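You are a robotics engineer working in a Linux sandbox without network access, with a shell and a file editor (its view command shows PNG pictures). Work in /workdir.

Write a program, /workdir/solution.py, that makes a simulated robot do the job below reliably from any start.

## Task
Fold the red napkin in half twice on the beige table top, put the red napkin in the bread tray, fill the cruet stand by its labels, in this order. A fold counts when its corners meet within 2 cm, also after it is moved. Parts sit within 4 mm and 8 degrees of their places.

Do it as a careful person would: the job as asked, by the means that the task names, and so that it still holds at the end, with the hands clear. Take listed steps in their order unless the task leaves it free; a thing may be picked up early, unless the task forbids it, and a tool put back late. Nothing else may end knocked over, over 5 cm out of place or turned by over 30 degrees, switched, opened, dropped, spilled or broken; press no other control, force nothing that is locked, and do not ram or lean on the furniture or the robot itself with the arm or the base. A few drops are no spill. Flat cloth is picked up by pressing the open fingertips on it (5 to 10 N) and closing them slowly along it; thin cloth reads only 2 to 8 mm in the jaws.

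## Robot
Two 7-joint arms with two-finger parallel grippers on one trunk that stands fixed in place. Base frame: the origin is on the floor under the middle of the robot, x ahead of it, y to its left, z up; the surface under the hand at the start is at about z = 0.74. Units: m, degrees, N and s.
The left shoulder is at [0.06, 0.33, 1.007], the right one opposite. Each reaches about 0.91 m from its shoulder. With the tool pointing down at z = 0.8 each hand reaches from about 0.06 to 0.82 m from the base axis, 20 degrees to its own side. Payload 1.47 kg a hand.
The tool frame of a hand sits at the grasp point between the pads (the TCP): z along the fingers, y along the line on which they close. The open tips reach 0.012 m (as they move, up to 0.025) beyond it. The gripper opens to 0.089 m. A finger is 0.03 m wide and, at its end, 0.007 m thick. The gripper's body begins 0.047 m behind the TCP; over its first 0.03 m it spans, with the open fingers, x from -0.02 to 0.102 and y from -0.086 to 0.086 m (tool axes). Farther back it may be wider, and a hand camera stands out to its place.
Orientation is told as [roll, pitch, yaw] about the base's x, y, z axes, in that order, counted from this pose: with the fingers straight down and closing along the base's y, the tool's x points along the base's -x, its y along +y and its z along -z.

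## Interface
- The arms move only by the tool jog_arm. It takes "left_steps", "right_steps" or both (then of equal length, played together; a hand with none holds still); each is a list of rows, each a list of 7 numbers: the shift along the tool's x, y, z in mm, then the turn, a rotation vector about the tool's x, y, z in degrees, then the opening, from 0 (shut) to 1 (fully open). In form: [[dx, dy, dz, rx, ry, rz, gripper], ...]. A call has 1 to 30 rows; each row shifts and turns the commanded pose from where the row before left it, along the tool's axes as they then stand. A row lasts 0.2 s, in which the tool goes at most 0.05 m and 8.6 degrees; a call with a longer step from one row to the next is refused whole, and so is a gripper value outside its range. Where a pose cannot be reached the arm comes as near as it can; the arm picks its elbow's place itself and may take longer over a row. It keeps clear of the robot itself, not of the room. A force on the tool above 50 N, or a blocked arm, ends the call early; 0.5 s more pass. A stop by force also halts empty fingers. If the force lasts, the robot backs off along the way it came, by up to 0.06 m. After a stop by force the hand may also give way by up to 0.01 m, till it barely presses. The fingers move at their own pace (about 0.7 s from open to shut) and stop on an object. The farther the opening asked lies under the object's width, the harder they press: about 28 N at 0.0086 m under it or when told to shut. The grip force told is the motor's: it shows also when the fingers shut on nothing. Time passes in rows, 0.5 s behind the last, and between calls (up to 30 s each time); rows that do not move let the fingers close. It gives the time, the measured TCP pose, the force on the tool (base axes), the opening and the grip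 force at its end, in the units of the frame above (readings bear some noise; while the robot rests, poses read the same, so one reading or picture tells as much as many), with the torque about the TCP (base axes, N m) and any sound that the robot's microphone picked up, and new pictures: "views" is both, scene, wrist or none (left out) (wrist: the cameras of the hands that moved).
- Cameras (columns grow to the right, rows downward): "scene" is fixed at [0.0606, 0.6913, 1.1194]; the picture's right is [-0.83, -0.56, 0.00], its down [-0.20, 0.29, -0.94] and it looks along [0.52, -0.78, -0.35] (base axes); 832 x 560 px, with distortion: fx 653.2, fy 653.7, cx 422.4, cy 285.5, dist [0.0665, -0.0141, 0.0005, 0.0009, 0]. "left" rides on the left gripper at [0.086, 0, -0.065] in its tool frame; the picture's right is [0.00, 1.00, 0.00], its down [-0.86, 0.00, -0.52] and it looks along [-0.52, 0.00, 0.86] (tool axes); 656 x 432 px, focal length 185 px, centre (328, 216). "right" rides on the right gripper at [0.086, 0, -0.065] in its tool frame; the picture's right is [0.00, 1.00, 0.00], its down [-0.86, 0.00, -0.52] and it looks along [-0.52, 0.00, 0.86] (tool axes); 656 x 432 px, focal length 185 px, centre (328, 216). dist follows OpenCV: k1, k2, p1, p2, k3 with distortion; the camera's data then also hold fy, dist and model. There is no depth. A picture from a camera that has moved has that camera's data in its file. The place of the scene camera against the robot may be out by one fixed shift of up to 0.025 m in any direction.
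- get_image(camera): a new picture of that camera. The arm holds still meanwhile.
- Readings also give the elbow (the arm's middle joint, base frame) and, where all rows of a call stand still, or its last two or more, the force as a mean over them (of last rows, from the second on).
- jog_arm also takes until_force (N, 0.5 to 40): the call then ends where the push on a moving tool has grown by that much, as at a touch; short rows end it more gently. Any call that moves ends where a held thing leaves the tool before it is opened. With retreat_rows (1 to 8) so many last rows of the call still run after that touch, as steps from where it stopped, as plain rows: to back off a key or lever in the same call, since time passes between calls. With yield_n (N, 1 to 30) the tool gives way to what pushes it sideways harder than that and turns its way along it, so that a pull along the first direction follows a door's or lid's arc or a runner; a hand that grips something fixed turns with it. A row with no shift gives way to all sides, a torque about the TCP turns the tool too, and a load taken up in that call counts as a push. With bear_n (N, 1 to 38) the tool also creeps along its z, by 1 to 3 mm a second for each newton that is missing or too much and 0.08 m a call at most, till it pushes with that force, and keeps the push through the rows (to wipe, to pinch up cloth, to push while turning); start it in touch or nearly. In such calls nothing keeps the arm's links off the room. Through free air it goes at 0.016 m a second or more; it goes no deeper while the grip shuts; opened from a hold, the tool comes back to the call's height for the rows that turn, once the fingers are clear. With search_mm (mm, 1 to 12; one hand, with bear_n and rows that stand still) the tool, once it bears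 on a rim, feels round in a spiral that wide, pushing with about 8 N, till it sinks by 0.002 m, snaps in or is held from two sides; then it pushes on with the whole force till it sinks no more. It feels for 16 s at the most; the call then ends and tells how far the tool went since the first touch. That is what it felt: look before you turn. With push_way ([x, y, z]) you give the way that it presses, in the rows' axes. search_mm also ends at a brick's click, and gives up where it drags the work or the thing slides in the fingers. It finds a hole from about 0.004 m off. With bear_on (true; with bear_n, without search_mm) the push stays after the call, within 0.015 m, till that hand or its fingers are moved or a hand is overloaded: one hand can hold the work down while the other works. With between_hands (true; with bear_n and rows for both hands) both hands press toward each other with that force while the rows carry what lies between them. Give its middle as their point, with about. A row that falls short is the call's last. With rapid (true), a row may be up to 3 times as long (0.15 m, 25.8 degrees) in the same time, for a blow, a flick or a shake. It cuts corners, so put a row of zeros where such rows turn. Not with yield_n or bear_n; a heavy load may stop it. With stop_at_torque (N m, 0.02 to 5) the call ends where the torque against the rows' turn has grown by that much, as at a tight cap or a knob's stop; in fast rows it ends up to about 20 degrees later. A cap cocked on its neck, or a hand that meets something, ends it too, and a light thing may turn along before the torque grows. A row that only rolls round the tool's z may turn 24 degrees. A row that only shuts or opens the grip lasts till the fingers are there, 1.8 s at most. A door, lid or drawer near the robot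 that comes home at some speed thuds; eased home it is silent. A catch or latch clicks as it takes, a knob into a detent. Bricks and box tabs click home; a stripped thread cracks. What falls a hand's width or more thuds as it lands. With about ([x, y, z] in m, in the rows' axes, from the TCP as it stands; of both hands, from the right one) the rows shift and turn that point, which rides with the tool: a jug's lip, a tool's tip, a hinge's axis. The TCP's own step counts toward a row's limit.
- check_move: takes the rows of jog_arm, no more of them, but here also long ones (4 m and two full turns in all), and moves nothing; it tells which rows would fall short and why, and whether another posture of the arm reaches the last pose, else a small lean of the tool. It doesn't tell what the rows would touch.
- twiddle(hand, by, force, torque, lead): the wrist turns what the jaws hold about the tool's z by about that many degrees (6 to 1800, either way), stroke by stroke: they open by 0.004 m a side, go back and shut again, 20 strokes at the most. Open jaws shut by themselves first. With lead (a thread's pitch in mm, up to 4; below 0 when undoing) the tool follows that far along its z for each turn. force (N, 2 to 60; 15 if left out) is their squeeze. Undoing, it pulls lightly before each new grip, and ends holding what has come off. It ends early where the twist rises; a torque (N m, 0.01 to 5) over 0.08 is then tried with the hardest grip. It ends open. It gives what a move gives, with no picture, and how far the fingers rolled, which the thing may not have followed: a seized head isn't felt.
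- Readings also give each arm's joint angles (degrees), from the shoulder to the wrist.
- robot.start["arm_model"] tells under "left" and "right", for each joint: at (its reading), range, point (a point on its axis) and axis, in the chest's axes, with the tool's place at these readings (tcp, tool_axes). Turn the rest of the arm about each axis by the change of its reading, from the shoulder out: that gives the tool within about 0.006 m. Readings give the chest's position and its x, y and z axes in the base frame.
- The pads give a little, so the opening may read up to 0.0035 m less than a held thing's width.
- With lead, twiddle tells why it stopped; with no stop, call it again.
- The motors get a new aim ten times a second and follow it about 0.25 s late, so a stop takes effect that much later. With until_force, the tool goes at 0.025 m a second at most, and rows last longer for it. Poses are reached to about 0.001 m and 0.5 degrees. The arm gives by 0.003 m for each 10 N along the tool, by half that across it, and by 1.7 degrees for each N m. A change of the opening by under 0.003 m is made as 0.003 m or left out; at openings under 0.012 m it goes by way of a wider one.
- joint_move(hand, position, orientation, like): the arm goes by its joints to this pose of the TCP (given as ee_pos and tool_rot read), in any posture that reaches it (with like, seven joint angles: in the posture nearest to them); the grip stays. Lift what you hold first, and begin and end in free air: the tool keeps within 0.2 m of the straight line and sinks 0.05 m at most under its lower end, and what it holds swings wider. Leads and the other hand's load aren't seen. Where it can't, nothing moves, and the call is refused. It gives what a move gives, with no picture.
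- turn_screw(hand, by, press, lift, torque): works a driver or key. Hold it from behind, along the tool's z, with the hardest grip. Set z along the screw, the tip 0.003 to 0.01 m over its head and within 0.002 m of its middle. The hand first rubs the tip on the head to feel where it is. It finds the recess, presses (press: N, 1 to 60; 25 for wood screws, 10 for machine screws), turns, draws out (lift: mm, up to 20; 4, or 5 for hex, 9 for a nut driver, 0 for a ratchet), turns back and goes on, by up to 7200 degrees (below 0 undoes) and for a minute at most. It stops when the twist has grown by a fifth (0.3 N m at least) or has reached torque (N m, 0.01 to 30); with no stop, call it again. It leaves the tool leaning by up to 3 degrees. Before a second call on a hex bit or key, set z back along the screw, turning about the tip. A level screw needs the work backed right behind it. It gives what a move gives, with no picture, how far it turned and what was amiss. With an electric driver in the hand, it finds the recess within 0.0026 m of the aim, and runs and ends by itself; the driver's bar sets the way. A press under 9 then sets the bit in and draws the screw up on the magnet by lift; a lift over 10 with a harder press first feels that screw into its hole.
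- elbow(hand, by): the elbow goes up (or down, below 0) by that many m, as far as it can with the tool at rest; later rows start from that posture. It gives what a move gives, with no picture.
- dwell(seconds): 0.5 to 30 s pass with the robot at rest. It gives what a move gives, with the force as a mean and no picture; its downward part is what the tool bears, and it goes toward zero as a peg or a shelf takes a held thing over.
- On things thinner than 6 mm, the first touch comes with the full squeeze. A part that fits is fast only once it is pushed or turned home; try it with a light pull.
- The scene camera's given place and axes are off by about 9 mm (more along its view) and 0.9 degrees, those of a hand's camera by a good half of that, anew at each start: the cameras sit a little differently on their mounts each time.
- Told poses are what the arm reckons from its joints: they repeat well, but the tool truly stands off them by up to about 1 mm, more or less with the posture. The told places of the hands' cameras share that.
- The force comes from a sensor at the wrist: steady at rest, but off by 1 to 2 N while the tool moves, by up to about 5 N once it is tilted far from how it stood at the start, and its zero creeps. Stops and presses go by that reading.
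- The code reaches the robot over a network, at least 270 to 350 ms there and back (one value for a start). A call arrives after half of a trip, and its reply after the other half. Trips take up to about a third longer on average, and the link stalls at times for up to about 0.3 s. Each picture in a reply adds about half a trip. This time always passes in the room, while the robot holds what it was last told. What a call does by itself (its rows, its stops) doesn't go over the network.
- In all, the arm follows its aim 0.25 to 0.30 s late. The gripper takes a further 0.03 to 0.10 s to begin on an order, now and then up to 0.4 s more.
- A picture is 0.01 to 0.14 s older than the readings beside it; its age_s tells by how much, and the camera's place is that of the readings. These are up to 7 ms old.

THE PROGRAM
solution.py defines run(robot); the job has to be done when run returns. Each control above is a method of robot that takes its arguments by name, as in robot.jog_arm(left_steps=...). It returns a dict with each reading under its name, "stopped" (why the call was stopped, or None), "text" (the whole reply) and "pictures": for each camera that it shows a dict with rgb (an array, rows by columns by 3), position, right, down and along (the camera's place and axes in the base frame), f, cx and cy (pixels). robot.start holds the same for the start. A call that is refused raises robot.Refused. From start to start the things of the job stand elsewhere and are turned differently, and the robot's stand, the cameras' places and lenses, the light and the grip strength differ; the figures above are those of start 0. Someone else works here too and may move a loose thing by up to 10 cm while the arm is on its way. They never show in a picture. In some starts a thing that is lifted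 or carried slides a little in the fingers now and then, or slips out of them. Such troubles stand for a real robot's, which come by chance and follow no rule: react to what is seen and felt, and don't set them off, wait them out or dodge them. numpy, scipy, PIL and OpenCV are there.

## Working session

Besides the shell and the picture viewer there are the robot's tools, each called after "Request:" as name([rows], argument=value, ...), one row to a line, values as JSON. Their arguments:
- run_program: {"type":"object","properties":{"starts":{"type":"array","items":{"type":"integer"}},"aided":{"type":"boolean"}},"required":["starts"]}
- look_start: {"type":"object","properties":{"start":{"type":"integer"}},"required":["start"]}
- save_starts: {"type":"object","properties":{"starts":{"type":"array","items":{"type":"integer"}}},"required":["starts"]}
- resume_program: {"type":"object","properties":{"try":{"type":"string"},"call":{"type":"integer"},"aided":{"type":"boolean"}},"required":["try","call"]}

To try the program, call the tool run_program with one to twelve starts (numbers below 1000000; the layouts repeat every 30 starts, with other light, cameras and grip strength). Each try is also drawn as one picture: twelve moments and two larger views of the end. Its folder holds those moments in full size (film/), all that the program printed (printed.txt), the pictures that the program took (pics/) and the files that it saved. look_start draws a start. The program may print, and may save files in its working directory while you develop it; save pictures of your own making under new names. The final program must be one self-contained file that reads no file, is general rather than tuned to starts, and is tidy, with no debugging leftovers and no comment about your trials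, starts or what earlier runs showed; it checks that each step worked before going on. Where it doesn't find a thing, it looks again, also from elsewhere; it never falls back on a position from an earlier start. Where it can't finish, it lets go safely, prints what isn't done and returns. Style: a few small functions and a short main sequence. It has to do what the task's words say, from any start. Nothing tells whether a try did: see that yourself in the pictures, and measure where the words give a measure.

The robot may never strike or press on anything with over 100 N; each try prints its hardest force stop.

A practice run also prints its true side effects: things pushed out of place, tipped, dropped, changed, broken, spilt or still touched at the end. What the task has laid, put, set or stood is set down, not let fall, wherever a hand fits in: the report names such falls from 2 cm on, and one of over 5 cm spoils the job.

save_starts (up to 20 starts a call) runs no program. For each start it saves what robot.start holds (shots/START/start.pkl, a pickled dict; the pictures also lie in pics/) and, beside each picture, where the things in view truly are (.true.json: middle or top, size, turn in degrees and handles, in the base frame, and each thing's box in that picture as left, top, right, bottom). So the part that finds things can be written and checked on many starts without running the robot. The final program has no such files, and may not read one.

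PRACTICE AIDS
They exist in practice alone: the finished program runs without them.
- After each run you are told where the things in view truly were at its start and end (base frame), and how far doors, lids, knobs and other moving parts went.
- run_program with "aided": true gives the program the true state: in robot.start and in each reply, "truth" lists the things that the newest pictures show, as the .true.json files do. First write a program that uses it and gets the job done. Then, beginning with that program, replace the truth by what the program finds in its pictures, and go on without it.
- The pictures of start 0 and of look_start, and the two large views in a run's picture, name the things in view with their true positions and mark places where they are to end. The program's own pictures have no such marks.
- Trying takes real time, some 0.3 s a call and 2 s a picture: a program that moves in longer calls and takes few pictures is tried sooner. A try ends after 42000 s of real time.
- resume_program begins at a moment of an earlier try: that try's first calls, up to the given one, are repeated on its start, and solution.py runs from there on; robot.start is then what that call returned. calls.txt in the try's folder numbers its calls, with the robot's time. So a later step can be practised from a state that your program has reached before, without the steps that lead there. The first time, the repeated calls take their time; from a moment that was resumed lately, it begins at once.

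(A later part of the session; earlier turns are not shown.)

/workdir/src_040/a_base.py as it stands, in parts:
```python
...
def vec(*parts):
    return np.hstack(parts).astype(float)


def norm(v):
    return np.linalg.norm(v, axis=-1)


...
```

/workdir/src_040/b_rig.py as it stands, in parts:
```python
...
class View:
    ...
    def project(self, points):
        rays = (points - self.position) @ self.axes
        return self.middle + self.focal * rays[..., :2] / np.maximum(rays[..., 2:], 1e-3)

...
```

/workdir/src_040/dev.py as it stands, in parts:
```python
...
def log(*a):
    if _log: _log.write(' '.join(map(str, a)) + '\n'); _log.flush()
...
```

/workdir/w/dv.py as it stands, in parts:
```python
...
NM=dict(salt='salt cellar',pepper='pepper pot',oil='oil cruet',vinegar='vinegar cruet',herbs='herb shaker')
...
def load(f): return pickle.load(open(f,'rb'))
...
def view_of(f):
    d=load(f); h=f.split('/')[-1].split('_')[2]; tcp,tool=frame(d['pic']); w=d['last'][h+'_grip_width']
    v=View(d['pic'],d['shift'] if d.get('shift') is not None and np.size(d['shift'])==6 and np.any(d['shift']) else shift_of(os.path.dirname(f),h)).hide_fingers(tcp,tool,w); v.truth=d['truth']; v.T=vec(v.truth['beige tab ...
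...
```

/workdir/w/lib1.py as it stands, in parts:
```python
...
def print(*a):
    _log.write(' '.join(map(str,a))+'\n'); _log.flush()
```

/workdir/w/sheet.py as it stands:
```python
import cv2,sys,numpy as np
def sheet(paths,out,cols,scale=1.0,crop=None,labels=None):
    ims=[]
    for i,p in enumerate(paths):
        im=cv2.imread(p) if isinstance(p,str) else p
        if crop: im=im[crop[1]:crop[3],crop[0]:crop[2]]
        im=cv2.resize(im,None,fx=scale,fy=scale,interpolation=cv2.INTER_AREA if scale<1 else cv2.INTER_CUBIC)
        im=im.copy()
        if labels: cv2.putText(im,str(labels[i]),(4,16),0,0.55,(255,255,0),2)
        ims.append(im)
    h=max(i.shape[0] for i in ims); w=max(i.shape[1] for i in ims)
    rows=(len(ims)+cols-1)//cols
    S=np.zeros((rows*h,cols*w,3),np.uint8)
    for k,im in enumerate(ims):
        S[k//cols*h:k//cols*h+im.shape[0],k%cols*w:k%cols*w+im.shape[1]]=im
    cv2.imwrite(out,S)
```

```bash
cd /workdir; cat > w/b4.py <<'E'
import sys,glob,re,numpy as np
def cs(l): return np.array(eval(l[l.index('[['):l.index(']]')+2]))
def arr(l): return [np.array(list(map(float,x.replace(',',' ').split()))) for x in re.findall(r'\[([^\]\[]*)\]',l)]
for run in sys.argv[1:]:
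  for d in sorted(glob.glob(f'runs/{run}_*')):
    L=open(d+'/log.txt').read().split('\n'); ov=[]; n=0
    for i,l in enumerate(L):
        if l.startswith('pair'): pr=l; ov=[]
        if l.startswith('  taut'): tt=l.split()[1:]; ov=[]; n+=1
        if ' pinched ' in l:
            if 'pinched left' in l: wl=l.split()[-1]
            else: wr=l.split()[-1]
        if l.startswith('targets'): tg=l
        if l.startswith('  overhang'): ov.append('%d,%d'%(1000*float(l.split()[1]),1000*float(l.split()[2])))
        if l.startswith('ST f1') and ov:
            c=cs(l); P=arr(pr); h=[x.split()[2] for x in L[i:i+8] if x.startswith('HEMGAP')]
            print(d[5:8],d[-3:],n,'spin %4d %4d'%(P[0][3],P[1][3]),'x %.2f %.2f'%(P[0][0],P[1][0]),'L(%d,%d) R(%d,%d)'%(*(c[0]-c[1])[:2],*((c[3]-c[2])[:2]*[-1,1])),'z',*(c[:,2]-740).astype(int),'h',*h,'ov',*ov,'span',tg.split('span')[1].split()[0][2:],'m%d'%(1000*float(tg.split()[-1])),'w',wl[4:],wr[4:],'taut',tt[0][2:5],tt[1][2:5]); ov=[]
E
python3 w/b4.py 038 039 040
```

```text
038 840 1 spin   90   90 x 0.34 0.35 L(-1,-3) R(4,13) z 2 1 1 1 h 4 13 ov 7,10 1,2 span 329 m4 w 2 2 taut 291 302
038 840 2 spin   92   92 x 0.62 0.63 L(-13,8) R(0,0) z 11 6 7 9 h 20 8 ov 17,5 15,1 14,2 5,1 span 326 m10 w 24 24 taut 296 303
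038 840 3 spin   91   91 x 0.34 0.35 L(-9,-4) R(3,-10) z 9 1 8 8 h 16 9 ov 4,8 0,8 span 325 m7 w 24 2 taut 294 306
038 840 4 spin   92   92 x 0.59 0.61 L(-6,5) R(0,-17) z 11 1 1 16 h 13 6 ov 8,20 -1,5 span 322 m11 w 2 2 taut 297 302
038 841 2 spin   91   91 x 0.34 0.35 L(0,-19) R(1,2) z 4 1 4 10 h 3 3 ov 8,10 0,1 span 324 m8 w 24 24 taut 301 309
038 842 1 spin   -2  177 x 0.59 0.30 L(-3,0) R(0,6) z 6 1 1 9 h 8 8 ov 0,8 -1,1 span 319 m5 w 24 76 taut 290 300
038 846 3 spin    0  179 x 0.63 0.33 L(11,10) R(-6,-3) z 7 0 5 10 h 6 4 ov 9,11 0,3 span 329 m13 w 25 25 taut 298 305
038 846 4 spin   91   91 x 0.37 0.38 L(-1,-4) R(-2,-1) z 2 1 5 5 h 3 8 ov 5,7 2,3 span 324 m9 w 25 25 taut 284 296
038 851 1 spin   90   90 x 0.30 0.30 L(-11,17) R(-4,-1) z 1 1 4 6 h 23 8 ov 5,14 -1,4 span 323 m8 w 25 2 taut 282 296
038 851 4 spin   91   91 x 0.29 0.30 L(2,-4) R(9,-9) z 3 2 1 6 h 3 14 ov 8,0 5,0 span 318 m6 w 2 2 taut 302 307
038 853 3 spin   88   88 x 0.52 0.51 L(1,-4) R(0,-4) z 5 1 1 6 h 4 4 ov 6,15 3,12 2,13 2,13 span 323 m6 w 2 2 taut 298 300
038 855 2 spin   87   87 x 0.36 0.35 L(7,-1) R(-9,6) z 8 9 1 9 h 5 4 ov 6,20 -2,13 -2,13 -3,9 span 323 m9 w 2 2 taut 289 299
038 855 3 spin   92   92 x 0.34 0.36 L(-8,4) R(2,-45) z 14 0 9 2 h 17 45 ov 18,20 13,15 8,5 span 322 m9 w 2 2 taut 300 310
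038 855 5 spin    0  179 x 0.64 0.35 L(-7,-15) R(-1,-8) z 9 9 3 5 h 25 5 ov 20,20 20,20 9,7 6,3 span 333 m8 w 2 2 taut 290 292
038 856 1 spin   88   88 x 0.53 0.52 L(1,4) R(4,-7) z 4 1 1 3 h 2 10 ov -1,8 -1,5 span 324 m5 w 24 24 taut 305 313
038 856 2 spin   88   88 x 0.54 0.53 L(3,-3) R(8,-4) z 14 9 1 1 h 17 13 ov 9,6 6,1 span 319 m7 w 24 24 taut 297 301
038 862 1 spin   89   89 x 0.38 0.37 L(3,37) R(-1,-11) z 2 1 4 13 h 3 12 ov 5,20 1,9 1,5 span 321 m9 w 19 19 taut 297 311
038 864 1 spin   89   89 x 0.37 0.37 L(0,5) R(3,-4) z 2 1 1 5 h 5 8 ov 1,17 -2,10 -2,7 span 33 m5 w 2 2 taut 293 304
038 864 3 spin   -2  177 x 0.65 0.35 L(-2,1) R(0,-7) z 6 2 4 11 h 6 4 ov 1,4 0,6 span 325 m5 w 2 2 taut 296 301
038 865 3 spin   89   89 x 0.30 0.30 L(0,4) R(-9,-2) z 3 1 1 3 h 6 14 ov 6,15 -1,8 span 322 m9 w 2 24 taut 291 299
038 865 5 spin   89   89 x 0.30 0.30 L(1,-2) R(0,2) z 11 1 1 6 h 4 2 ov 8,8 1,0 span 322 m10 w 2 24 taut 288 302
038 867 1 spin   89   89 x 0.62 0.62 L(0,-7) R(0,4) z 2 1 1 6 h 4 4 ov 11,6 5,0 span 332 m10 w 19 24 taut 299 307
038 867 3 spin   83   83 x 0.35 0.31 L(1,5) R(-16,-54) z 11 7 5 1 h 10 6 ov 3,18 0,1 span 32 m7 w 24 19 taut 303 316
039 870 1 spin   89   89 x 0.35 0.34 L(-11,5) R(-6,-2) z 10 1 5 11 h 18 4 ov 13,8 5,0 span 329 m9 w 24 24 taut 277 286
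039 871 1 spin   90   90 x 0.35 0.35 L(3,-1) R(-14,9) z 1 1 4 7 h 7 17 ov 6,14 1,12 -1,9 -1,9 span 326 m8 w 21 24 taut 295 297
039 871 2 spin   88   88 x 0.35 0.35 L(-6,21) R(4,-1) z 1 4 1 5 h 3 7 ov 2,5 0,1 span 318 m9 w 24 24 taut 299 307
039 873 2 spin   -1  178 x 0.64 0.35 L(-3,3) R(-1,-3) z 7 7 4 6 h 8 4 ov 3,20 -1,14 -1,10 -1,7 span 319 m12 w 25 22 taut 292 302
039 874 1 spin   89   89 x 0.62 0.62 L(-2,-7) R(12,-2) z 4 2 1 1 h 4 9 ov 16,5 7,0 span 318 m8 w 2 2 taut 284 299
039 875 1 spin   89   89 x 0.37 0.37 L(2,-4) R(3,-3) z 3 1 1 2 h 6 10 ov 6,5 0,0 span 329 m6 w 19 24 taut 289 300
039 881 1 spin   89   89 x 0.57 0.57 L(-14,-9) R(43,13) z 7 11 1 1 h 12 4 ov 20,20 10,3 8,0 span 326 m21 w 23 23 taut 295 305
039 881 3 spin   85   85 x 0.31 0.28 L(0,-1) R(-2,-5) z 2 1 1 13 h 6 10 ov 3,17 -1,9 -1,4 span 327 m9 w 2 2 taut 297 309
039 883 2 spin   90   90 x 0.52 0.52 L(-7,-1) R(7,-6) z 3 1 1 1 h 5 13 ov 5,10 5,6 span 315 m11 w 21 21 taut 297 300
039 884 1 spin   90   90 x 0.51 0.52 L(3,0) R(2,-6) z 2 1 1 7 h 5 12 ov 4,18 0,7 span 325 m7 w 24 21 taut 299 308
039 884 2 spin   89   89 x 0.51 0.51 L(-3,-2) R(4,-5) z 2 1 1 6 h 2 13 ov 7,14 -1,5 span 334 m2 w 21 24 taut 295 309
039 887 1 spin   90   90 x 0.37 0.37 L(3,0) R(-8,-4) z 1 1 4 12 h 5 4 ov 5,17 -1,7 span 327 m6 w 19 19 taut 298 312
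039 888 1 spin   90   90 x 0.30 0.30 L(-3,0) R(3,-6) z 5 3 7 7 h 5 3 ov 14,5 6,2 span 32 m3 w 2 2 taut 287 295
040 900 1 spin   92   92 x 0.34 0.35 L(-3,-3) R(7,-5) z 6 4 5 4 h 4 11 ov 3,14 0,6 span 325 m4 w 2 2 taut 297 307
040 900 2 spin   92   92 x 0.60 0.61 L(-11,-4) R(2,-8) z 5 4 5 7 h 11 21 ov 6,7 0,1 span 334 m4 w 2 17 taut 295 301
040 900 3 spin   86   86 x 0.64 0.62 L(-8,1) R(12,-29) z 4 2 13 1 h 9 19 ov 4,13 0,9 -1,8 span 335 m4 w 2 2 taut 29 300
040 900 5 spin   92   92 x 0.34 0.36 L(-7,2) R(9,-14) z 2 3 1 6 h 12 18 ov 8,18 1,10 -1,8 span 329 m5 w 2 2 taut 298 308
040 900 7 spin   90   90 x 0.40 0.41 L(-45,-1) R(11,-10) z 3 7 15 3 h 28 18 ov 20,20 4,13 0,6 span 33 m22 w 23 2 taut 285 295
040 901 1 spin   85   85 x 0.38 0.35 L(-5,-29) R(7,-4) z 2 1 1 4 h 6 14 ov 15,5 8,-1 span 326 m5 w 24 24 taut 301 311
040 902 1 spin   85   85 x 0.57 0.55 L(5,7) R(6,-28) z 10 1 1 2 h 31 22 ov 13,7 6,0 span 315 m6 w 25 22 taut 28 293
040 902 3 spin   95   95 x 0.55 0.58 L(19,4) R(16,-37) z 24 6 11 21 h 65 46 ov 0,11 0,9 0,8 span 265 m14 w 36 22 taut 285 289
040 905 1 spin    1    1 x 0.67 0.38 L(-11,2) R(11,-8) z 3 1 3 5 h 8 40 ov 7,11 0,4 span 319 m5 w 2 2 taut 289 296
040 905 3 spin   -1   -1 x 0.67 0.37 L(2,-6) R(-1,-20) z 8 22 16 9 h 46 59 ov 0,20 -4,20 -4,20 -5,20 span 319 m11 w 2 24 taut 293 295
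040 905 5 spin   91   91 x 0.39 0.39 L(12,-2) R(7,-27) z -13 -49 13 3 h 53 8 ov 20,20 20,20 17,20 3,20 span 319 m3 w 24 2 taut 294 301
040 905 6 spin    5    5 x 0.66 0.37 L(-12,-2) R(11,-7) z 8 4 6 3 h 8 36 ov 4,13 0,4 span 325 m1 w 2 24 taut 288 295
040 905 7 spin   90   90 x 0.38 0.38 L(0,-5) R(-3,-10) z 4 1 1 2 h 5 8 ov 7,15 0,7 span 329 m8 w 2 2 taut 296 305
040 905 8 spin   89   89 x 0.39 0.38 L(3,-6) R(-16,-21) z 4 1 1 2 h 10 51 ov 3,20 0,10 -1,6 span 325 m7 w 2 24 taut 290 297
040 905 9 spin   92   92 x 0.38 0.39 L(4,-5) R(-11,-21) z 9 1 1 3 h 8 16 ov 4,20 -3,14 -3,13 -3,12 span 326 m7 w 2 2 taut 299 305
040 907 1 spin   86   86 x 0.36 0.34 L(2,-1) R(3,-12) z 5 1 1 2 h 6 15 ov 4,20 -2,9 -2,6 span 318 m5 w 23 23 taut 292 302
040 911 1 spin   95   95 x 0.30 0.33 L(6,10) R(22,-8) z 10 1 14 6 h 53 175 ov 2,20 3,20 2,20 2,20 span 319 m8 w 2 24 taut 275 289
040 911 2 spin   88   88 x 0.59 0.58 L(-7,3) R(18,10) z 3 4 1 6 h 11 9 ov 0,9 0,3 span 323 m10 w 2 2 taut 303 307
040 911 3 spin   92   92 x 0.30 0.31 L(-7,-7) R(6,-1) z 7 1 8 1 h 8 24 ov 15,20 4,20 0,16 0,14 span 324 m12 w 2 24 taut 284 294
040 911 5 spin   89   89 x 0.30 0.30 L(2,-3) R(-3,-3) z 9 12 2 3 h 15 4 ov 13,19 -3,10 -2,10 -1,10 span 326 m10 w 2 2 taut 299 306
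040 913 2 spin   93   93 x 0.50 0.52 L(-20,16) R(8,-5) z 3 3 4 1 h 29 15 ov 3,4 5,0 span 333 m3 w 24 19 taut 302 310
040 913 4 spin   89   89 x 0.52 0.52 L(-11,6) R(14,20) z 9 14 1 10 h 42 152 ov 14,13 1,0 span 317 m13 w 19 19 taut 287 300
040 915 1 spin   88   88 x 0.35 0.35 L(-2,13) R(7,-11) z 2 1 7 4 h 18 19 ov 5,13 -2,7 span 328 m8 w 25 21 taut 296 309
040 916 4 spin    0    0 x 0.55 0.26 L(3,-11) R(-2,-13) z 4 6 6 8 h 12 5 ov 5,20 -1,19 -2,13 -2,9 span 314 m7 w 21 21 taut 290 299
040 919 1 spin   87   87 x 0.55 0.54 L(-6,-1) R(6,-7) z 8 4 6 4 h 7 13 ov 8,13 0,6 span 332 m5 w 2 2 taut 293 305
040 919 3 spin   91   91 x 0.57 0.57 L(-9,6) R(7,-7) z 17 6 2 5 h 30 15 ov 18,11 12,1 12,1 11,1 span 318 m9 w 2 2 taut 284 292
040 919 4 spin   91   91 x 0.29 0.30 L(-4,-4) R(0,-51) z 2 1 1 3 h 4 38 ov 11,15 0,9 1,7 span 328 m8 w 2 23 taut 284 295
040 919 6 spin   -3   -3 x 0.61 0.32 L(-8,2) R(11,-15) z 6 2 3 1 h 36 39 ov 10,20 2,14 -2,8 span 327 m13 w 2 2 taut 292 306
040 919 7 spin   86   86 x 0.58 0.56 L(-13,2) R(7,5) z 17 2 1 6 h 50 5 ov 9,7 8,-1 span 324 m10 w 33 06 taut 301 312
040 919 8 spin   90   90 x 0.31 0.31 L(11,-8) R(-5,-10) z 8 12 3 14 h 22 55 ov 12,20 15,20 2,20 -1,13 span 325 m11 w 2 23 taut 291 303
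040 922 1 spin   90   90 x 0.37 0.37 L(-5,-5) R(5,0) z 5 1 1 1 h 4 25 ov 5,17 1,14 1,14 2,15 span 324 m5 w 19 19 taut 287 301
040 922 2 spin   89   89 x 0.37 0.37 L(-4,-4) R(13,-12) z 6 1 1 3 h 4 22 ov 5,9 0,5 span 315 m8 w 22 19 taut 302 316
040 922 3 spin   91   91 x 0.63 0.64 L(-22,-11) R(8,-6) z 11 11 7 5 h 29 11 ov 11,4 7,2 span 317 m1 w 11 19 taut 283 283
040 922 4 spin   89   89 x 0.38 0.37 L(-1,-3) R(3,-13) z 2 1 1 3 h 4 17 ov 4,11 -1,6 span 318 m9 w 22 22 taut 292 302
040 922 8 spin   88   88 x 0.38 0.38 L(-25,-27) R(1,-6) z 3 3 3 4 h 31 9 ov 12,-2 9,-2 9,-2 8,-2 span 329 m3 w 85 19 taut 264 278
040 923 3 spin   87   87 x 0.57 0.56 L(-2,0) R(-4,-63) z 4 1 1 3 h 6 34 ov 3,20 1,11 -1,3 span 332 m6 w 21 23 taut 301 307
040 923 4 spin   90   90 x 0.57 0.57 L(-5,0) R(-7,-24) z 13 2 1 2 h 5 13 ov 0,20 -1,12 -1,10 -2,8 span 33 m4 w 23 21 taut 290 298
040 923 5 spin   95   95 x 0.54 0.57 L(-40,3) R(13,-9) z 3 1 1 5 h 14 39 ov 4,5 3,1 span 327 m4 w 21 21 taut 299 305
040 923 6 spin   -5   -5 x 0.59 0.30 L(-2,1) R(2,-11) z 8 8 1 5 h 13 17 ov 9,18 -1,7 span 315 m10 w 21 21 taut 294 306
040 923 8 spin   89   89 x 0.57 0.57 L(-13,10) R(8,-9) z 4 3 7 8 h 20 9 ov 4,11 3,4 span 322 m3 w 23 23 taut 298 309
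```

```bash
cd /workdir; cat > w/b5.py <<'E'
import sys,glob,re,numpy as np
def cs(l): return np.array(eval(l[l.index('[['):l.index(']]')+2]))
f=lambda c:' '.join('%3d,%3d'%tuple(p) for p in (c-c[3])[:3,:2])+' z'+'/'.join('%d'%(z-740) for z in c[:,2])
for run in sys.argv[1:]:
  for d in sorted(glob.glob(f'runs/{run}_*')):
    L=open(d+'/log.txt').read().split('\n'); want=None
    for i,l in enumerate(L):
        if l.startswith('ST f1'): c=cs(l); f1='L(%d,%d)R(%d,%d)'%(*(c[0]-c[1])[:2],*((c[3]-c[2])[:2]))
        if l.startswith('LOPS'): lp=','.join(l.split()[1:3])
        if l.startswith('ST free'): want='T'
        if l.startswith('ST laid'): want='Y'
        if l.startswith('GAP') and want and L[i+1].startswith('ST'):
            c=cs(L[i+1]); print(d[5:8],d[-3:],want,(f1+' lop '+lp if want=='T' else '').ljust(34),f(c).ljust(44),'true',L[i+1].split()[2],'seen',l.split()[1],re.sub(r'\.0| ','',l[l.index('[['):l.index(']]')]).replace(',[0,0','') if '[[' in l else ''); want=None
E
python3 w/b5.py 038 040
```

```text
038 840 T L(-1,-3)R(-4,13) lop -5,4           15,-11  19, -2  20,-16 z4/2/1/5             true 26 seen 4 [[2,-4],[0,-2]
038 840 Y                                      3, -9  17, -6  17,-16 z10/7/5/10           true 25 seen 15 [[15,-3],[14,-1]
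038 840 T L(-6,5)R(0,-17) lop -5,8            25, 15  27, 11  20, -5 z19/1/3/5            true 32 seen 7 [[-2,-6],[-5,-4]
038 840 Y                                      6,  7  15, 10  12,  0 z31/10/15/12         true 23 seen 17 [[14,-9],[11,-6]
038 841 T L(0,-19)R(-1,2) lop 0,-1            89, 44  79, 23  35, 38 z13/0/2/8            true 99 seen 20 [[-4,16],[-7,19]
038 841 Y                                     -8, -4 -13, -6   0,  9 z26/8/5/5            true 26 seen 49 [[24,42],[22,43]
038 842 T L(-3,0)R(0,6) lop 9,-10              8, 19  68,-93  11,-95 z1/1/9/5             true 127 seen 126 [[46,-111],[-14,0]
038 846 T L(-1,-4)R(2,-1) lop 4,10            14,-19  15,-16   8, -6 z11/4/6/1            true 25 seen 25 [[-1,0],[-17,18]
038 851 T L(2,-4)R(-9,-9) lop -6,-4           37,  9  44, 21  34, 10 z5/1/2/1             true 49 seen 12 [[7,9],[6,10]
038 851 Y                                    -11,-12  13, 10  10,  2 z11/10/8/5           true 32 seen 24 [[23,-6],[20,-3]
038 853 T L(1,-4)R(0,-4) lop 3,-4             85, 52  95, 45  91, 44 z6/7/4/1             true 105 seen 13 [[6,-6],[-5,2]
038 853 Y                                    -21, 15  -7,  5  -8,  6 z13/13/10/9          true 25 seen 27 [[20,-6],[-2,9]
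038 855 T L(7,-1)R(9,6) lop 12,6              23, 16  72,-92  33,-122 z23/11/1/1          true 141 seen 142 [[47,-121],[-26,0]
038 856 T L(1,4)R(-4,-7) lop -5,0              6,  6  15, -4  16,  0 z10/2/1/1            true 15 seen 15 [[8,-6],[-5,1]
038 856 Y                                      0,  9  12, -3  14,  2 z17/8/7/5            true 19 seen 17 [[14,-9],[-2,-2]
038 862 T L(3,37)R(1,-11) lop 4,5             26, 17  32,-33  35, 23 z5/2/1/0             true 56 seen 39 [[4,38],[3,39]
038 864 T L(-2,1)R(0,-7) lop 4,-6              3, 18  15,  0   7,  8 z1/12/14/0           true 24 seen 25 [[10,-20],[-4,0]
038 865 T L(0,4)R(9,-2) lop 16,-1              8, -6  61,-155  -3,-194 z4/4/3/1           true 194 seen 167 [[51,-155],[-13,-0]
038 865 T L(1,-2)R(0,2) lop -1,2              18,-13  22, -8  20,-10 z6/1/1/1             true 23 seen 6 [[6,3],[4,4]
038 865 Y                                     -4,-10   1, -2   1, -4 z11/7/6/5            true 12 seen 36 [[35,7],[34,8]
038 867 T L(0,-7)R(0,4) lop 7,-10              8,  1  19,  3   5,-25 z3/1/0/1             true 32 seen 8 [[8,-3],[7,-1]
038 867 Y                                    -15,  3  -2,  6   0, -8 z9/5/5/5             true 20 seen 17 [[16,-7],[11,0]
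040 900 T L(-3,-3)R(-7,-5) lop 1,-1            6,  1  23, -8  20,-12 z7/6/1/2             true 25 seen 24 [[16,-13],[-5,-2]
040 900 Y                                    -18,  3   8,-12   8,-13 z12/24/22/6          true 32 seen 30 [[27,-12],[15,7]
040 900 T L(-8,1)R(-12,-29) lop -1,-2         10, -4  51,-67  -4,-92 z1/1/4/14            true 92 seen 84 [[36,-69],[-15,-2]
040 900 T L(-7,2)R(-9,-14) lop -1,-7         -13, 34   5, 30   2,  9 z1/5/2/1             true 37 seen 21 [[16,-7],[-4,0]
040 900 Y                                    -15, 31   0, 28  -3,  5 z6/9/6/5             true 34 seen 17 [[16,-5],[-0,-0]
040 900 T L(-45,-1)R(-11,-10) lop -4,-4      -34, 24  10, 32   4, 18 z6/7/1/3             true 45 seen 51 [[24,45],[23,46]
040 900 Y                                    -40, 27   1, 24   0, 15 z11/17/5/9           true 49 seen 33 [[22,-7],[-10,2]
040 901 T L(-5,-29)R(-7,-4) lop -6,9          -4,-29   8, -5   6, -3 z4/6/3/1             true 30 seen 17 [[10,10],[0,17]
040 901 Y                                    -16,-29  -2, -4  -4, -3 z8/10/8/5            true 34 seen 20 [[14,13],[12,16]
040 902 T L(19,4)R(-16,-37) lop -16,20        44, 59  47, 33   3, 52 z9/7/1/9             true 73 seen 33 [[13,-30],[-6,-2]
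040 902 Y                                    -22, 44   5, 11 -12, 32 z5/12/5/5            true 49 seen 55 [[37,-15],[-6,19]
040 905 T L(0,-5)R(3,-10) lop 16,2           -10, 27  -9, 28   9, 19 z5/1/3/1             true 30 seen 24 [[15,-12],[-6,-0]
040 905 T L(4,-5)R(11,-21) lop 15,-11          7, 23   7, 20  29, 10 z14/1/6/2            true 32 seen 38 [[20,-3],[-14,14]
040 905 Y                                     -3, 26  -8, 32  11, 17 z14/5/14/7           true 32 seen 26 [[14,-18],[-6,-1]
040 907 T L(2,-1)R(-3,-12) lop -6,9           18,  2  19, -1  15, -3 z3/1/1/1             true 19 seen 11 [[-0,-11],[-4,-6]
040 907 Y                                      3, -1   1, -1   2, -1 z10/6/5/5            true 6 seen 5 [[-3,-3],[-4,-2]
040 911 T L(2,-3)R(3,-3) lop 5,16              9, -3  11, -5   6, 16 z14/13/1/1           true 24 seen 28 [[-1,-11],[-9,16]
040 911 Y                                     -6, 16  -4, 15  -3, 19 z18/17/5/5           true 22 seen 3 [[2,-2],[-0,1]
040 913 T L(-11,6)R(-14,20) lop 16,-15         9, -6  18,-16  15, 23 z6/20/6/0            true 41 seen 46 [[22,-14],[8,29]
040 913 Y                                    -21, 19 -12, -1  -2, 30 z10/15/9/5           true 33 seen 19 [[18,7],[13,10]
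040 915 T L(-2,13)R(-7,-11) lop 1,-3          18,  4  18, -5  13,  0 z3/1/1/1             true 19 seen 3 [[-2,-2],[-3,-1]
040 915 Y                                     10,  2   9, -7   8, -1 z7/6/5/5             true 11 seen 3 [[-2,-3],[-2,-1]
040 916 T L(3,-11)R(2,-13) lop 5,15           24, -2  21,  5  15,  6 z11/10/2/1           true 26 seen 18 [[-1,-4],[-14,9]
040 916 Y                                      6, -2   7,  3   9,  6 z18/13/8/7           true 13 seen 2 [[-0,-1],[-2,0]
040 919 T L(11,-8)R(5,-10) lop -1,6           37,-18  34,-13  30, -5 z11/15/5/1           true 43 seen 17 [[-2,-7],[-11,8]
040 919 Y                                     -3,-16  11,-15  17, -4 z10/25/10/5          true 27 seen 46 [[18,38],[-2,46]
040 922 T L(-1,-3)R(-3,-13) lop -2,0          22, -2  22, -1  14,  1 z2/1/1/1             true 22 seen 15 [[-2,-0],[-14,6]
040 922 Y                                    -11,  5  18, -7  13, -2 z8/5/5/5             true 31 seen 37 [[28,21],[-2,37]
040 923 T L(-5,0)R(7,-24) lop -2,8            28,  3  31,  3  22,  7 z15/5/10/5           true 31 seen 36 [[-0,-6],[-35,6]
040 923 T L(-2,1)R(-2,-11) lop 3,4             0, 10  13, -1   8,  6 z8/8/2/1             true 18 seen 22 [[11,-15],[-5,0]
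040 923 T L(-13,10)R(-8,-9) lop 16,-10         6,  4  23, -6  18, -4 z9/5/1/1             true 24 seen 25 [[16,-14],[-5,-0]
040 923 Y                                    -16, 11   0, -3  -1,  1 z10/12/5/5           true 21 seen 22 [[17,-14],[-1,-2]
```

```bash
cd /workdir; cat > w/b6.py <<'E'
import sys,glob,re,numpy as np
def cs(l): return np.array(eval(l[l.index('[['):l.index(']]')+2]))
def f(c,ax):
    d=(c-(c[1]+c[2])/2)[:,:2]@ax; return '%3d %3d %3d|%3d %3d'%(d[0,0],d[3,0],d[1,0]-d[2,0],d[0,1],d[3,1])
for run in sys.argv[1:]:
  for d in sorted(glob.glob(f'runs/{run}_*')):
    L=open(d+'/log.txt').read().split('\n'); seq=[]
    for i,l in enumerate(L):
        if not l.startswith('ST '): continue
        t=l.split()[1]
        if t=='free': seq=[]
        if t in('free','seen','slid','tgrip','laid'): seq.append((t,cs(l),np.array(eval(l[l.index('Q')+2:l.rindex(']]')+2]))))
        if t=='seen' and len(seq)>2 and seq[-2][0]=='laid':
            out=[]
            for j,(t,c,Q) in enumerate(seq):
                if j+1<len(seq) and seq[j+1][0]==t: continue
                # axes from the box
                e=Q[1,:2]-Q[0,:2]; a=np.degrees(np.arctan2(e[1],e[0])); ref=c[:,:2].mean(0)-Q[:,:2].mean(0); out.append((t,c,a,ref))
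            s=[]
            for t,c,a,ref in out:
                b=np.degrees(np.arctan2(ref[1],ref[0]))-45; a=b+((a-b+45)%90-45); a=np.radians(a)
                s.append(t[:2]+' '+f(c,np.array([[np.cos(a),-np.sin(a)],[np.sin(a),np.cos(a)]])))
            print(d[5:8],d[-3:],'  '.join(s[1:]))
E
python3 w/b6.py 037 038 040; grep -m3 "ST slid\|ST tgrip\|ST laid" runs/040_start907/log.txt
```

```text
038 840 se  -4 -18   0| -1  10  sl  -3 -18   0| -1   9  tg  -7 -19   0| -1   9  la -14 -17   0|  2  11  se -13 -16   0|  3  12
038 840 se   1 -23   6| 12  -3  sl  -2 -26   3|  7  -8  tg  -3 -25   1|  5 -11  la  -7 -12   1|  0  -7  se  -7 -13   2|  1  -5
038 841 se  31 -59  43| 14 -27  sl  30 -59  44| 11 -18  tg  30 -58  41| 10 -11  la  -6   6 -13| -5  -2  se  -1   6 -13| -5  -1
038 851 se  -1 -38   9| -6 -17  sl -12 -40  11|-17  -9  tg -10 -39  10|-18 -12  la -23 -10   3|-18  -4  se -22 -11   3|-17  -5
038 853 se  -7 -95   4|  8 -37  sl  -7 -93   3|  8 -41  tg  -9 -86   2|  5 -57  la -15   8   0|  7  -4  se -14   8   1|  7  -4
038 856 se  -9 -15  -1|  8   2  sl  -9 -15  -1|  7   0  tg -10 -15   0|  6  -1  la -12 -12  -1|  9   0  se -11 -12  -2| 11   2
038 865 se  -3 -20   2| -3   9  sl  -4 -20   0| -1  10  tg  -4 -19   2| -2  10  la  -3   0   1| -5   2  se  -4  -1   0| -7   3
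038 867 se  -3 -11  15| 12  11  sl  -2 -10  16| 12  12  tg  -6 -12  11| 10  10  la -14   0  -3|  2   2  se -14   0  -2|  3   1
040 900 se  -9 -22   4| 10   8  sl  -9 -22   2| 10   9  tg -10 -21   3|  8  10  la -23  -6   0| 16  13  se -25  -7   0| 16  12
040 900 se  -9  -4   2| 17 -18  sl  -9  -4   4| 16 -18  tg -10  -4   2| 15 -18  la -11   0   3| 14 -16  se -13   1   2| 14 -16
040 900 se -40  -8   6|  1 -24  sl -41  -8   6|  3 -24  tg -40  -8   5|  2 -23  la -41   0   0|  7 -19  se -40   0   0|  6 -19
040 901 se -11  -6   1|-24   4  sl -11  -6   1|-25   4  tg -14  -5   1|-24   4  la -16   4   0|-25   3  se -14   3   1|-24   3
040 902 se  18 -24  44| 16 -42  sl  18 -23  42| 16 -42  tg  13 -17  44| 19 -41  la -18   0  15| 23 -21  se -16   1  14| 24 -21
040 905 se  -2 -22 -16|  3 -16  sl  -5 -21 -18|  3 -16  tg  -5 -22 -17|  0 -15  la  -4  -4 -16|  2 -25  se  -4   0 -19|  1 -24
040 907 se   1 -16   4|  3   2  sl   0 -17   3|  3   3  tg  -1 -16   3|  2   4  la   0   0   0|  0   0  se   1  -1   0|  0   1
040 911 se   0  -9   2| -1 -10  sl   0  -8   2| -1 -10  tg  -1  -7   2| -2 -11  la  -2   4  -1| -1 -16  se  -2   3   0| -1 -16
040 913 se  -2 -14  -4|  1  -6  sl  -3 -14  -4|  3  -6  tg  -4 -14  -3|  1  -7  la -14   8  -8|  4 -13  se -13   6 -10|  4 -14
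040 915 se   2 -15   5|  6   2  sl   2 -15   6|  6   2  tg   0 -15   5|  6   2  la   1  -8   2|  6   2  se   2  -7   0|  5   5
040 916 se   6 -17   6| -7  -5  sl   7 -16   5| -7  -4  tg   6 -16   5| -8  -7  la  -2  -7  -2| -4  -4  se  -2  -8  -2| -6  -4
040 919 se   4 -31   3| -9   9  sl   3 -29   4| -9  12  tg  -1 -28   2|-13  13  la -16 -13  -4| -6   9  se -17 -13  -6| -5  10
040 922 se   4 -17   8| -1   0  sl   4 -19   8| -1   0  tg   0 -18   7| -4   0  la -26 -15   3|  7   1  se -25 -15   4| 11   5
040 923 se  -8 -19   4|  9   5  sl  -9 -19   4|  8   5  tg -13 -21   4|  8   4  la -14   0   0| 12   0  se -16   0   1| 11   1
ST slid 19 [[341.0, 22.0, 743.0], [344.0, 24.0, 741.0], [346.0, 20.0, 741.0], [340.0, 5.0, 741.0]] top 20 Q [[341.0, 22.0, 743.0], [329.0, -145.0, 742.0], [488.0, -157.0, 753.0], [502.0, 5.0, 760.0]]
ST tgrip 18 [[343.0, 23.0, 744.0], [345.0, 26.0, 741.0], [346.0, 22.0, 741.0], [341.0, 8.0, 741.0]] top 28 Q [[345.0, 26.0, 741.0], [344.0, -136.0, 757.0], [476.0, -151.0, 749.0], [502.0, 7.0, 761.0]]
ST laid 5 [[330.0, -234.0, 750.0], [329.0, -235.0, 746.0], [330.0, -235.0, 745.0], [329.0, -236.0, 745.0]] top 45 Q [[330.0, -234.0, 750.0], [334.0, -392.0, 763.0], [467.0, -400.0, 774.0], [496.0, -248.0, 746.0]]
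```

```bash
cd /workdir; cat > w/l1.py <<'E'
exec(open('/workdir/w/dv.py').read())
CASES=[]
for r,name in (('040_start911','herbs'),('040_start919','salt'),('040_start900','pepper'),('040_start905','salt'),('032_start695','herbs'),('030_start633','salt')):
    fs=[f for f in sorted(glob.glob(f'runs/{r}/shot_*survey*.pkl')) if load(f)['truth'].get(NM[name],{}).get('tilt',0)>60]
    if not fs: print(r,'none'); continue
    tags=sorted({f.split('_')[-1] for f in fs},key=lambda t:int(t[6:-4]))
    for tag in {tags[0],tags[-1]}: CASES.append((r,name,[f for f in fs if f.endswith(tag)]))
if __name__=='__main__':
  ims=[]; done=set()
  for r,name,fs in CASES:
    t=load(fs[-1])['truth'][NM[name]]; print(r,len(fs),t)
    if r in done: continue
    done.add(r)
    vs=sorted((view_of(f) for f in fs[:6]),key=lambda v:norm(v.position-t['centre']))[:4]
    for v in vs:
        p=v.project(vec(t['centre'])); im=cv2.getRectSubPix(v.rgb[...,::-1].astype(np.uint8),(100,70),tuple(map(float,p))); ims.append(cv2.resize(im,None,fx=3,fy=3,interpolation=cv2.INTER_CUBIC))
  sheet(ims,'w/a.jpg',4)
E
python3 w/l1.py
```

```text
040_start911 10 {'name': 'herb shaker', 'centre': [0.317, 0.156, 0.016], 'size': [0.032, 0.032, 0.062], 'yaw': -70.0, 'tilt': 90, 'foot_top_z': [-0.004, 0.036]}
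040_start911 10 {'name': 'herb shaker', 'centre': [0.534, 0.0, 0.756], 'size': [0.032, 0.032, 0.062], 'yaw': -45.0, 'tilt': 90, 'foot_top_z': [0.735, 0.777]}
040_start919 6 {'name': 'salt cellar', 'centre': [0.577, -0.291, 0.756], 'size': [0.032, 0.032, 0.062], 'yaw': -147.0, 'tilt': 90, 'foot_top_z': [0.738, 0.774]}
040_start919 6 {'name': 'salt cellar', 'centre': [0.577, -0.291, 0.756], 'size': [0.032, 0.032, 0.062], 'yaw': -147.0, 'tilt': 90, 'foot_top_z': [0.738, 0.774]}
040_start900 10 {'name': 'pepper pot', 'centre': [0.626, 0.013, 0.756], 'size': [0.032, 0.032, 0.062], 'yaw': -140.0, 'tilt': 90, 'foot_top_z': [0.734, 0.778]}
040_start905 6 {'name': 'salt cellar', 'centre': [0.589, -0.358, 0.756], 'size': [0.032, 0.032, 0.062], 'yaw': 90.0, 'tilt': 90, 'foot_top_z': [0.736, 0.776]}
040_start905 6 {'name': 'salt cellar', 'centre': [0.589, -0.358, 0.756], 'size': [0.032, 0.032, 0.062], 'yaw': 90.0, 'tilt': 90, 'foot_top_z': [0.736, 0.776]}
032_start695 10 {'name': 'herb shaker', 'centre': [0.636, -0.05, 0.756], 'size': [0.032, 0.032, 0.062], 'yaw': 105.0, 'tilt': 90, 'foot_top_z': [0.736, 0.776]}
030_start633 10 {'name': 'salt cellar', 'centre': [0.63, -0.119, 0.756], 'size': [0.032, 0.032, 0.062], 'yaw': -113.0, 'tilt': 90, 'foot_top_z': [0.733, 0.779]}
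```

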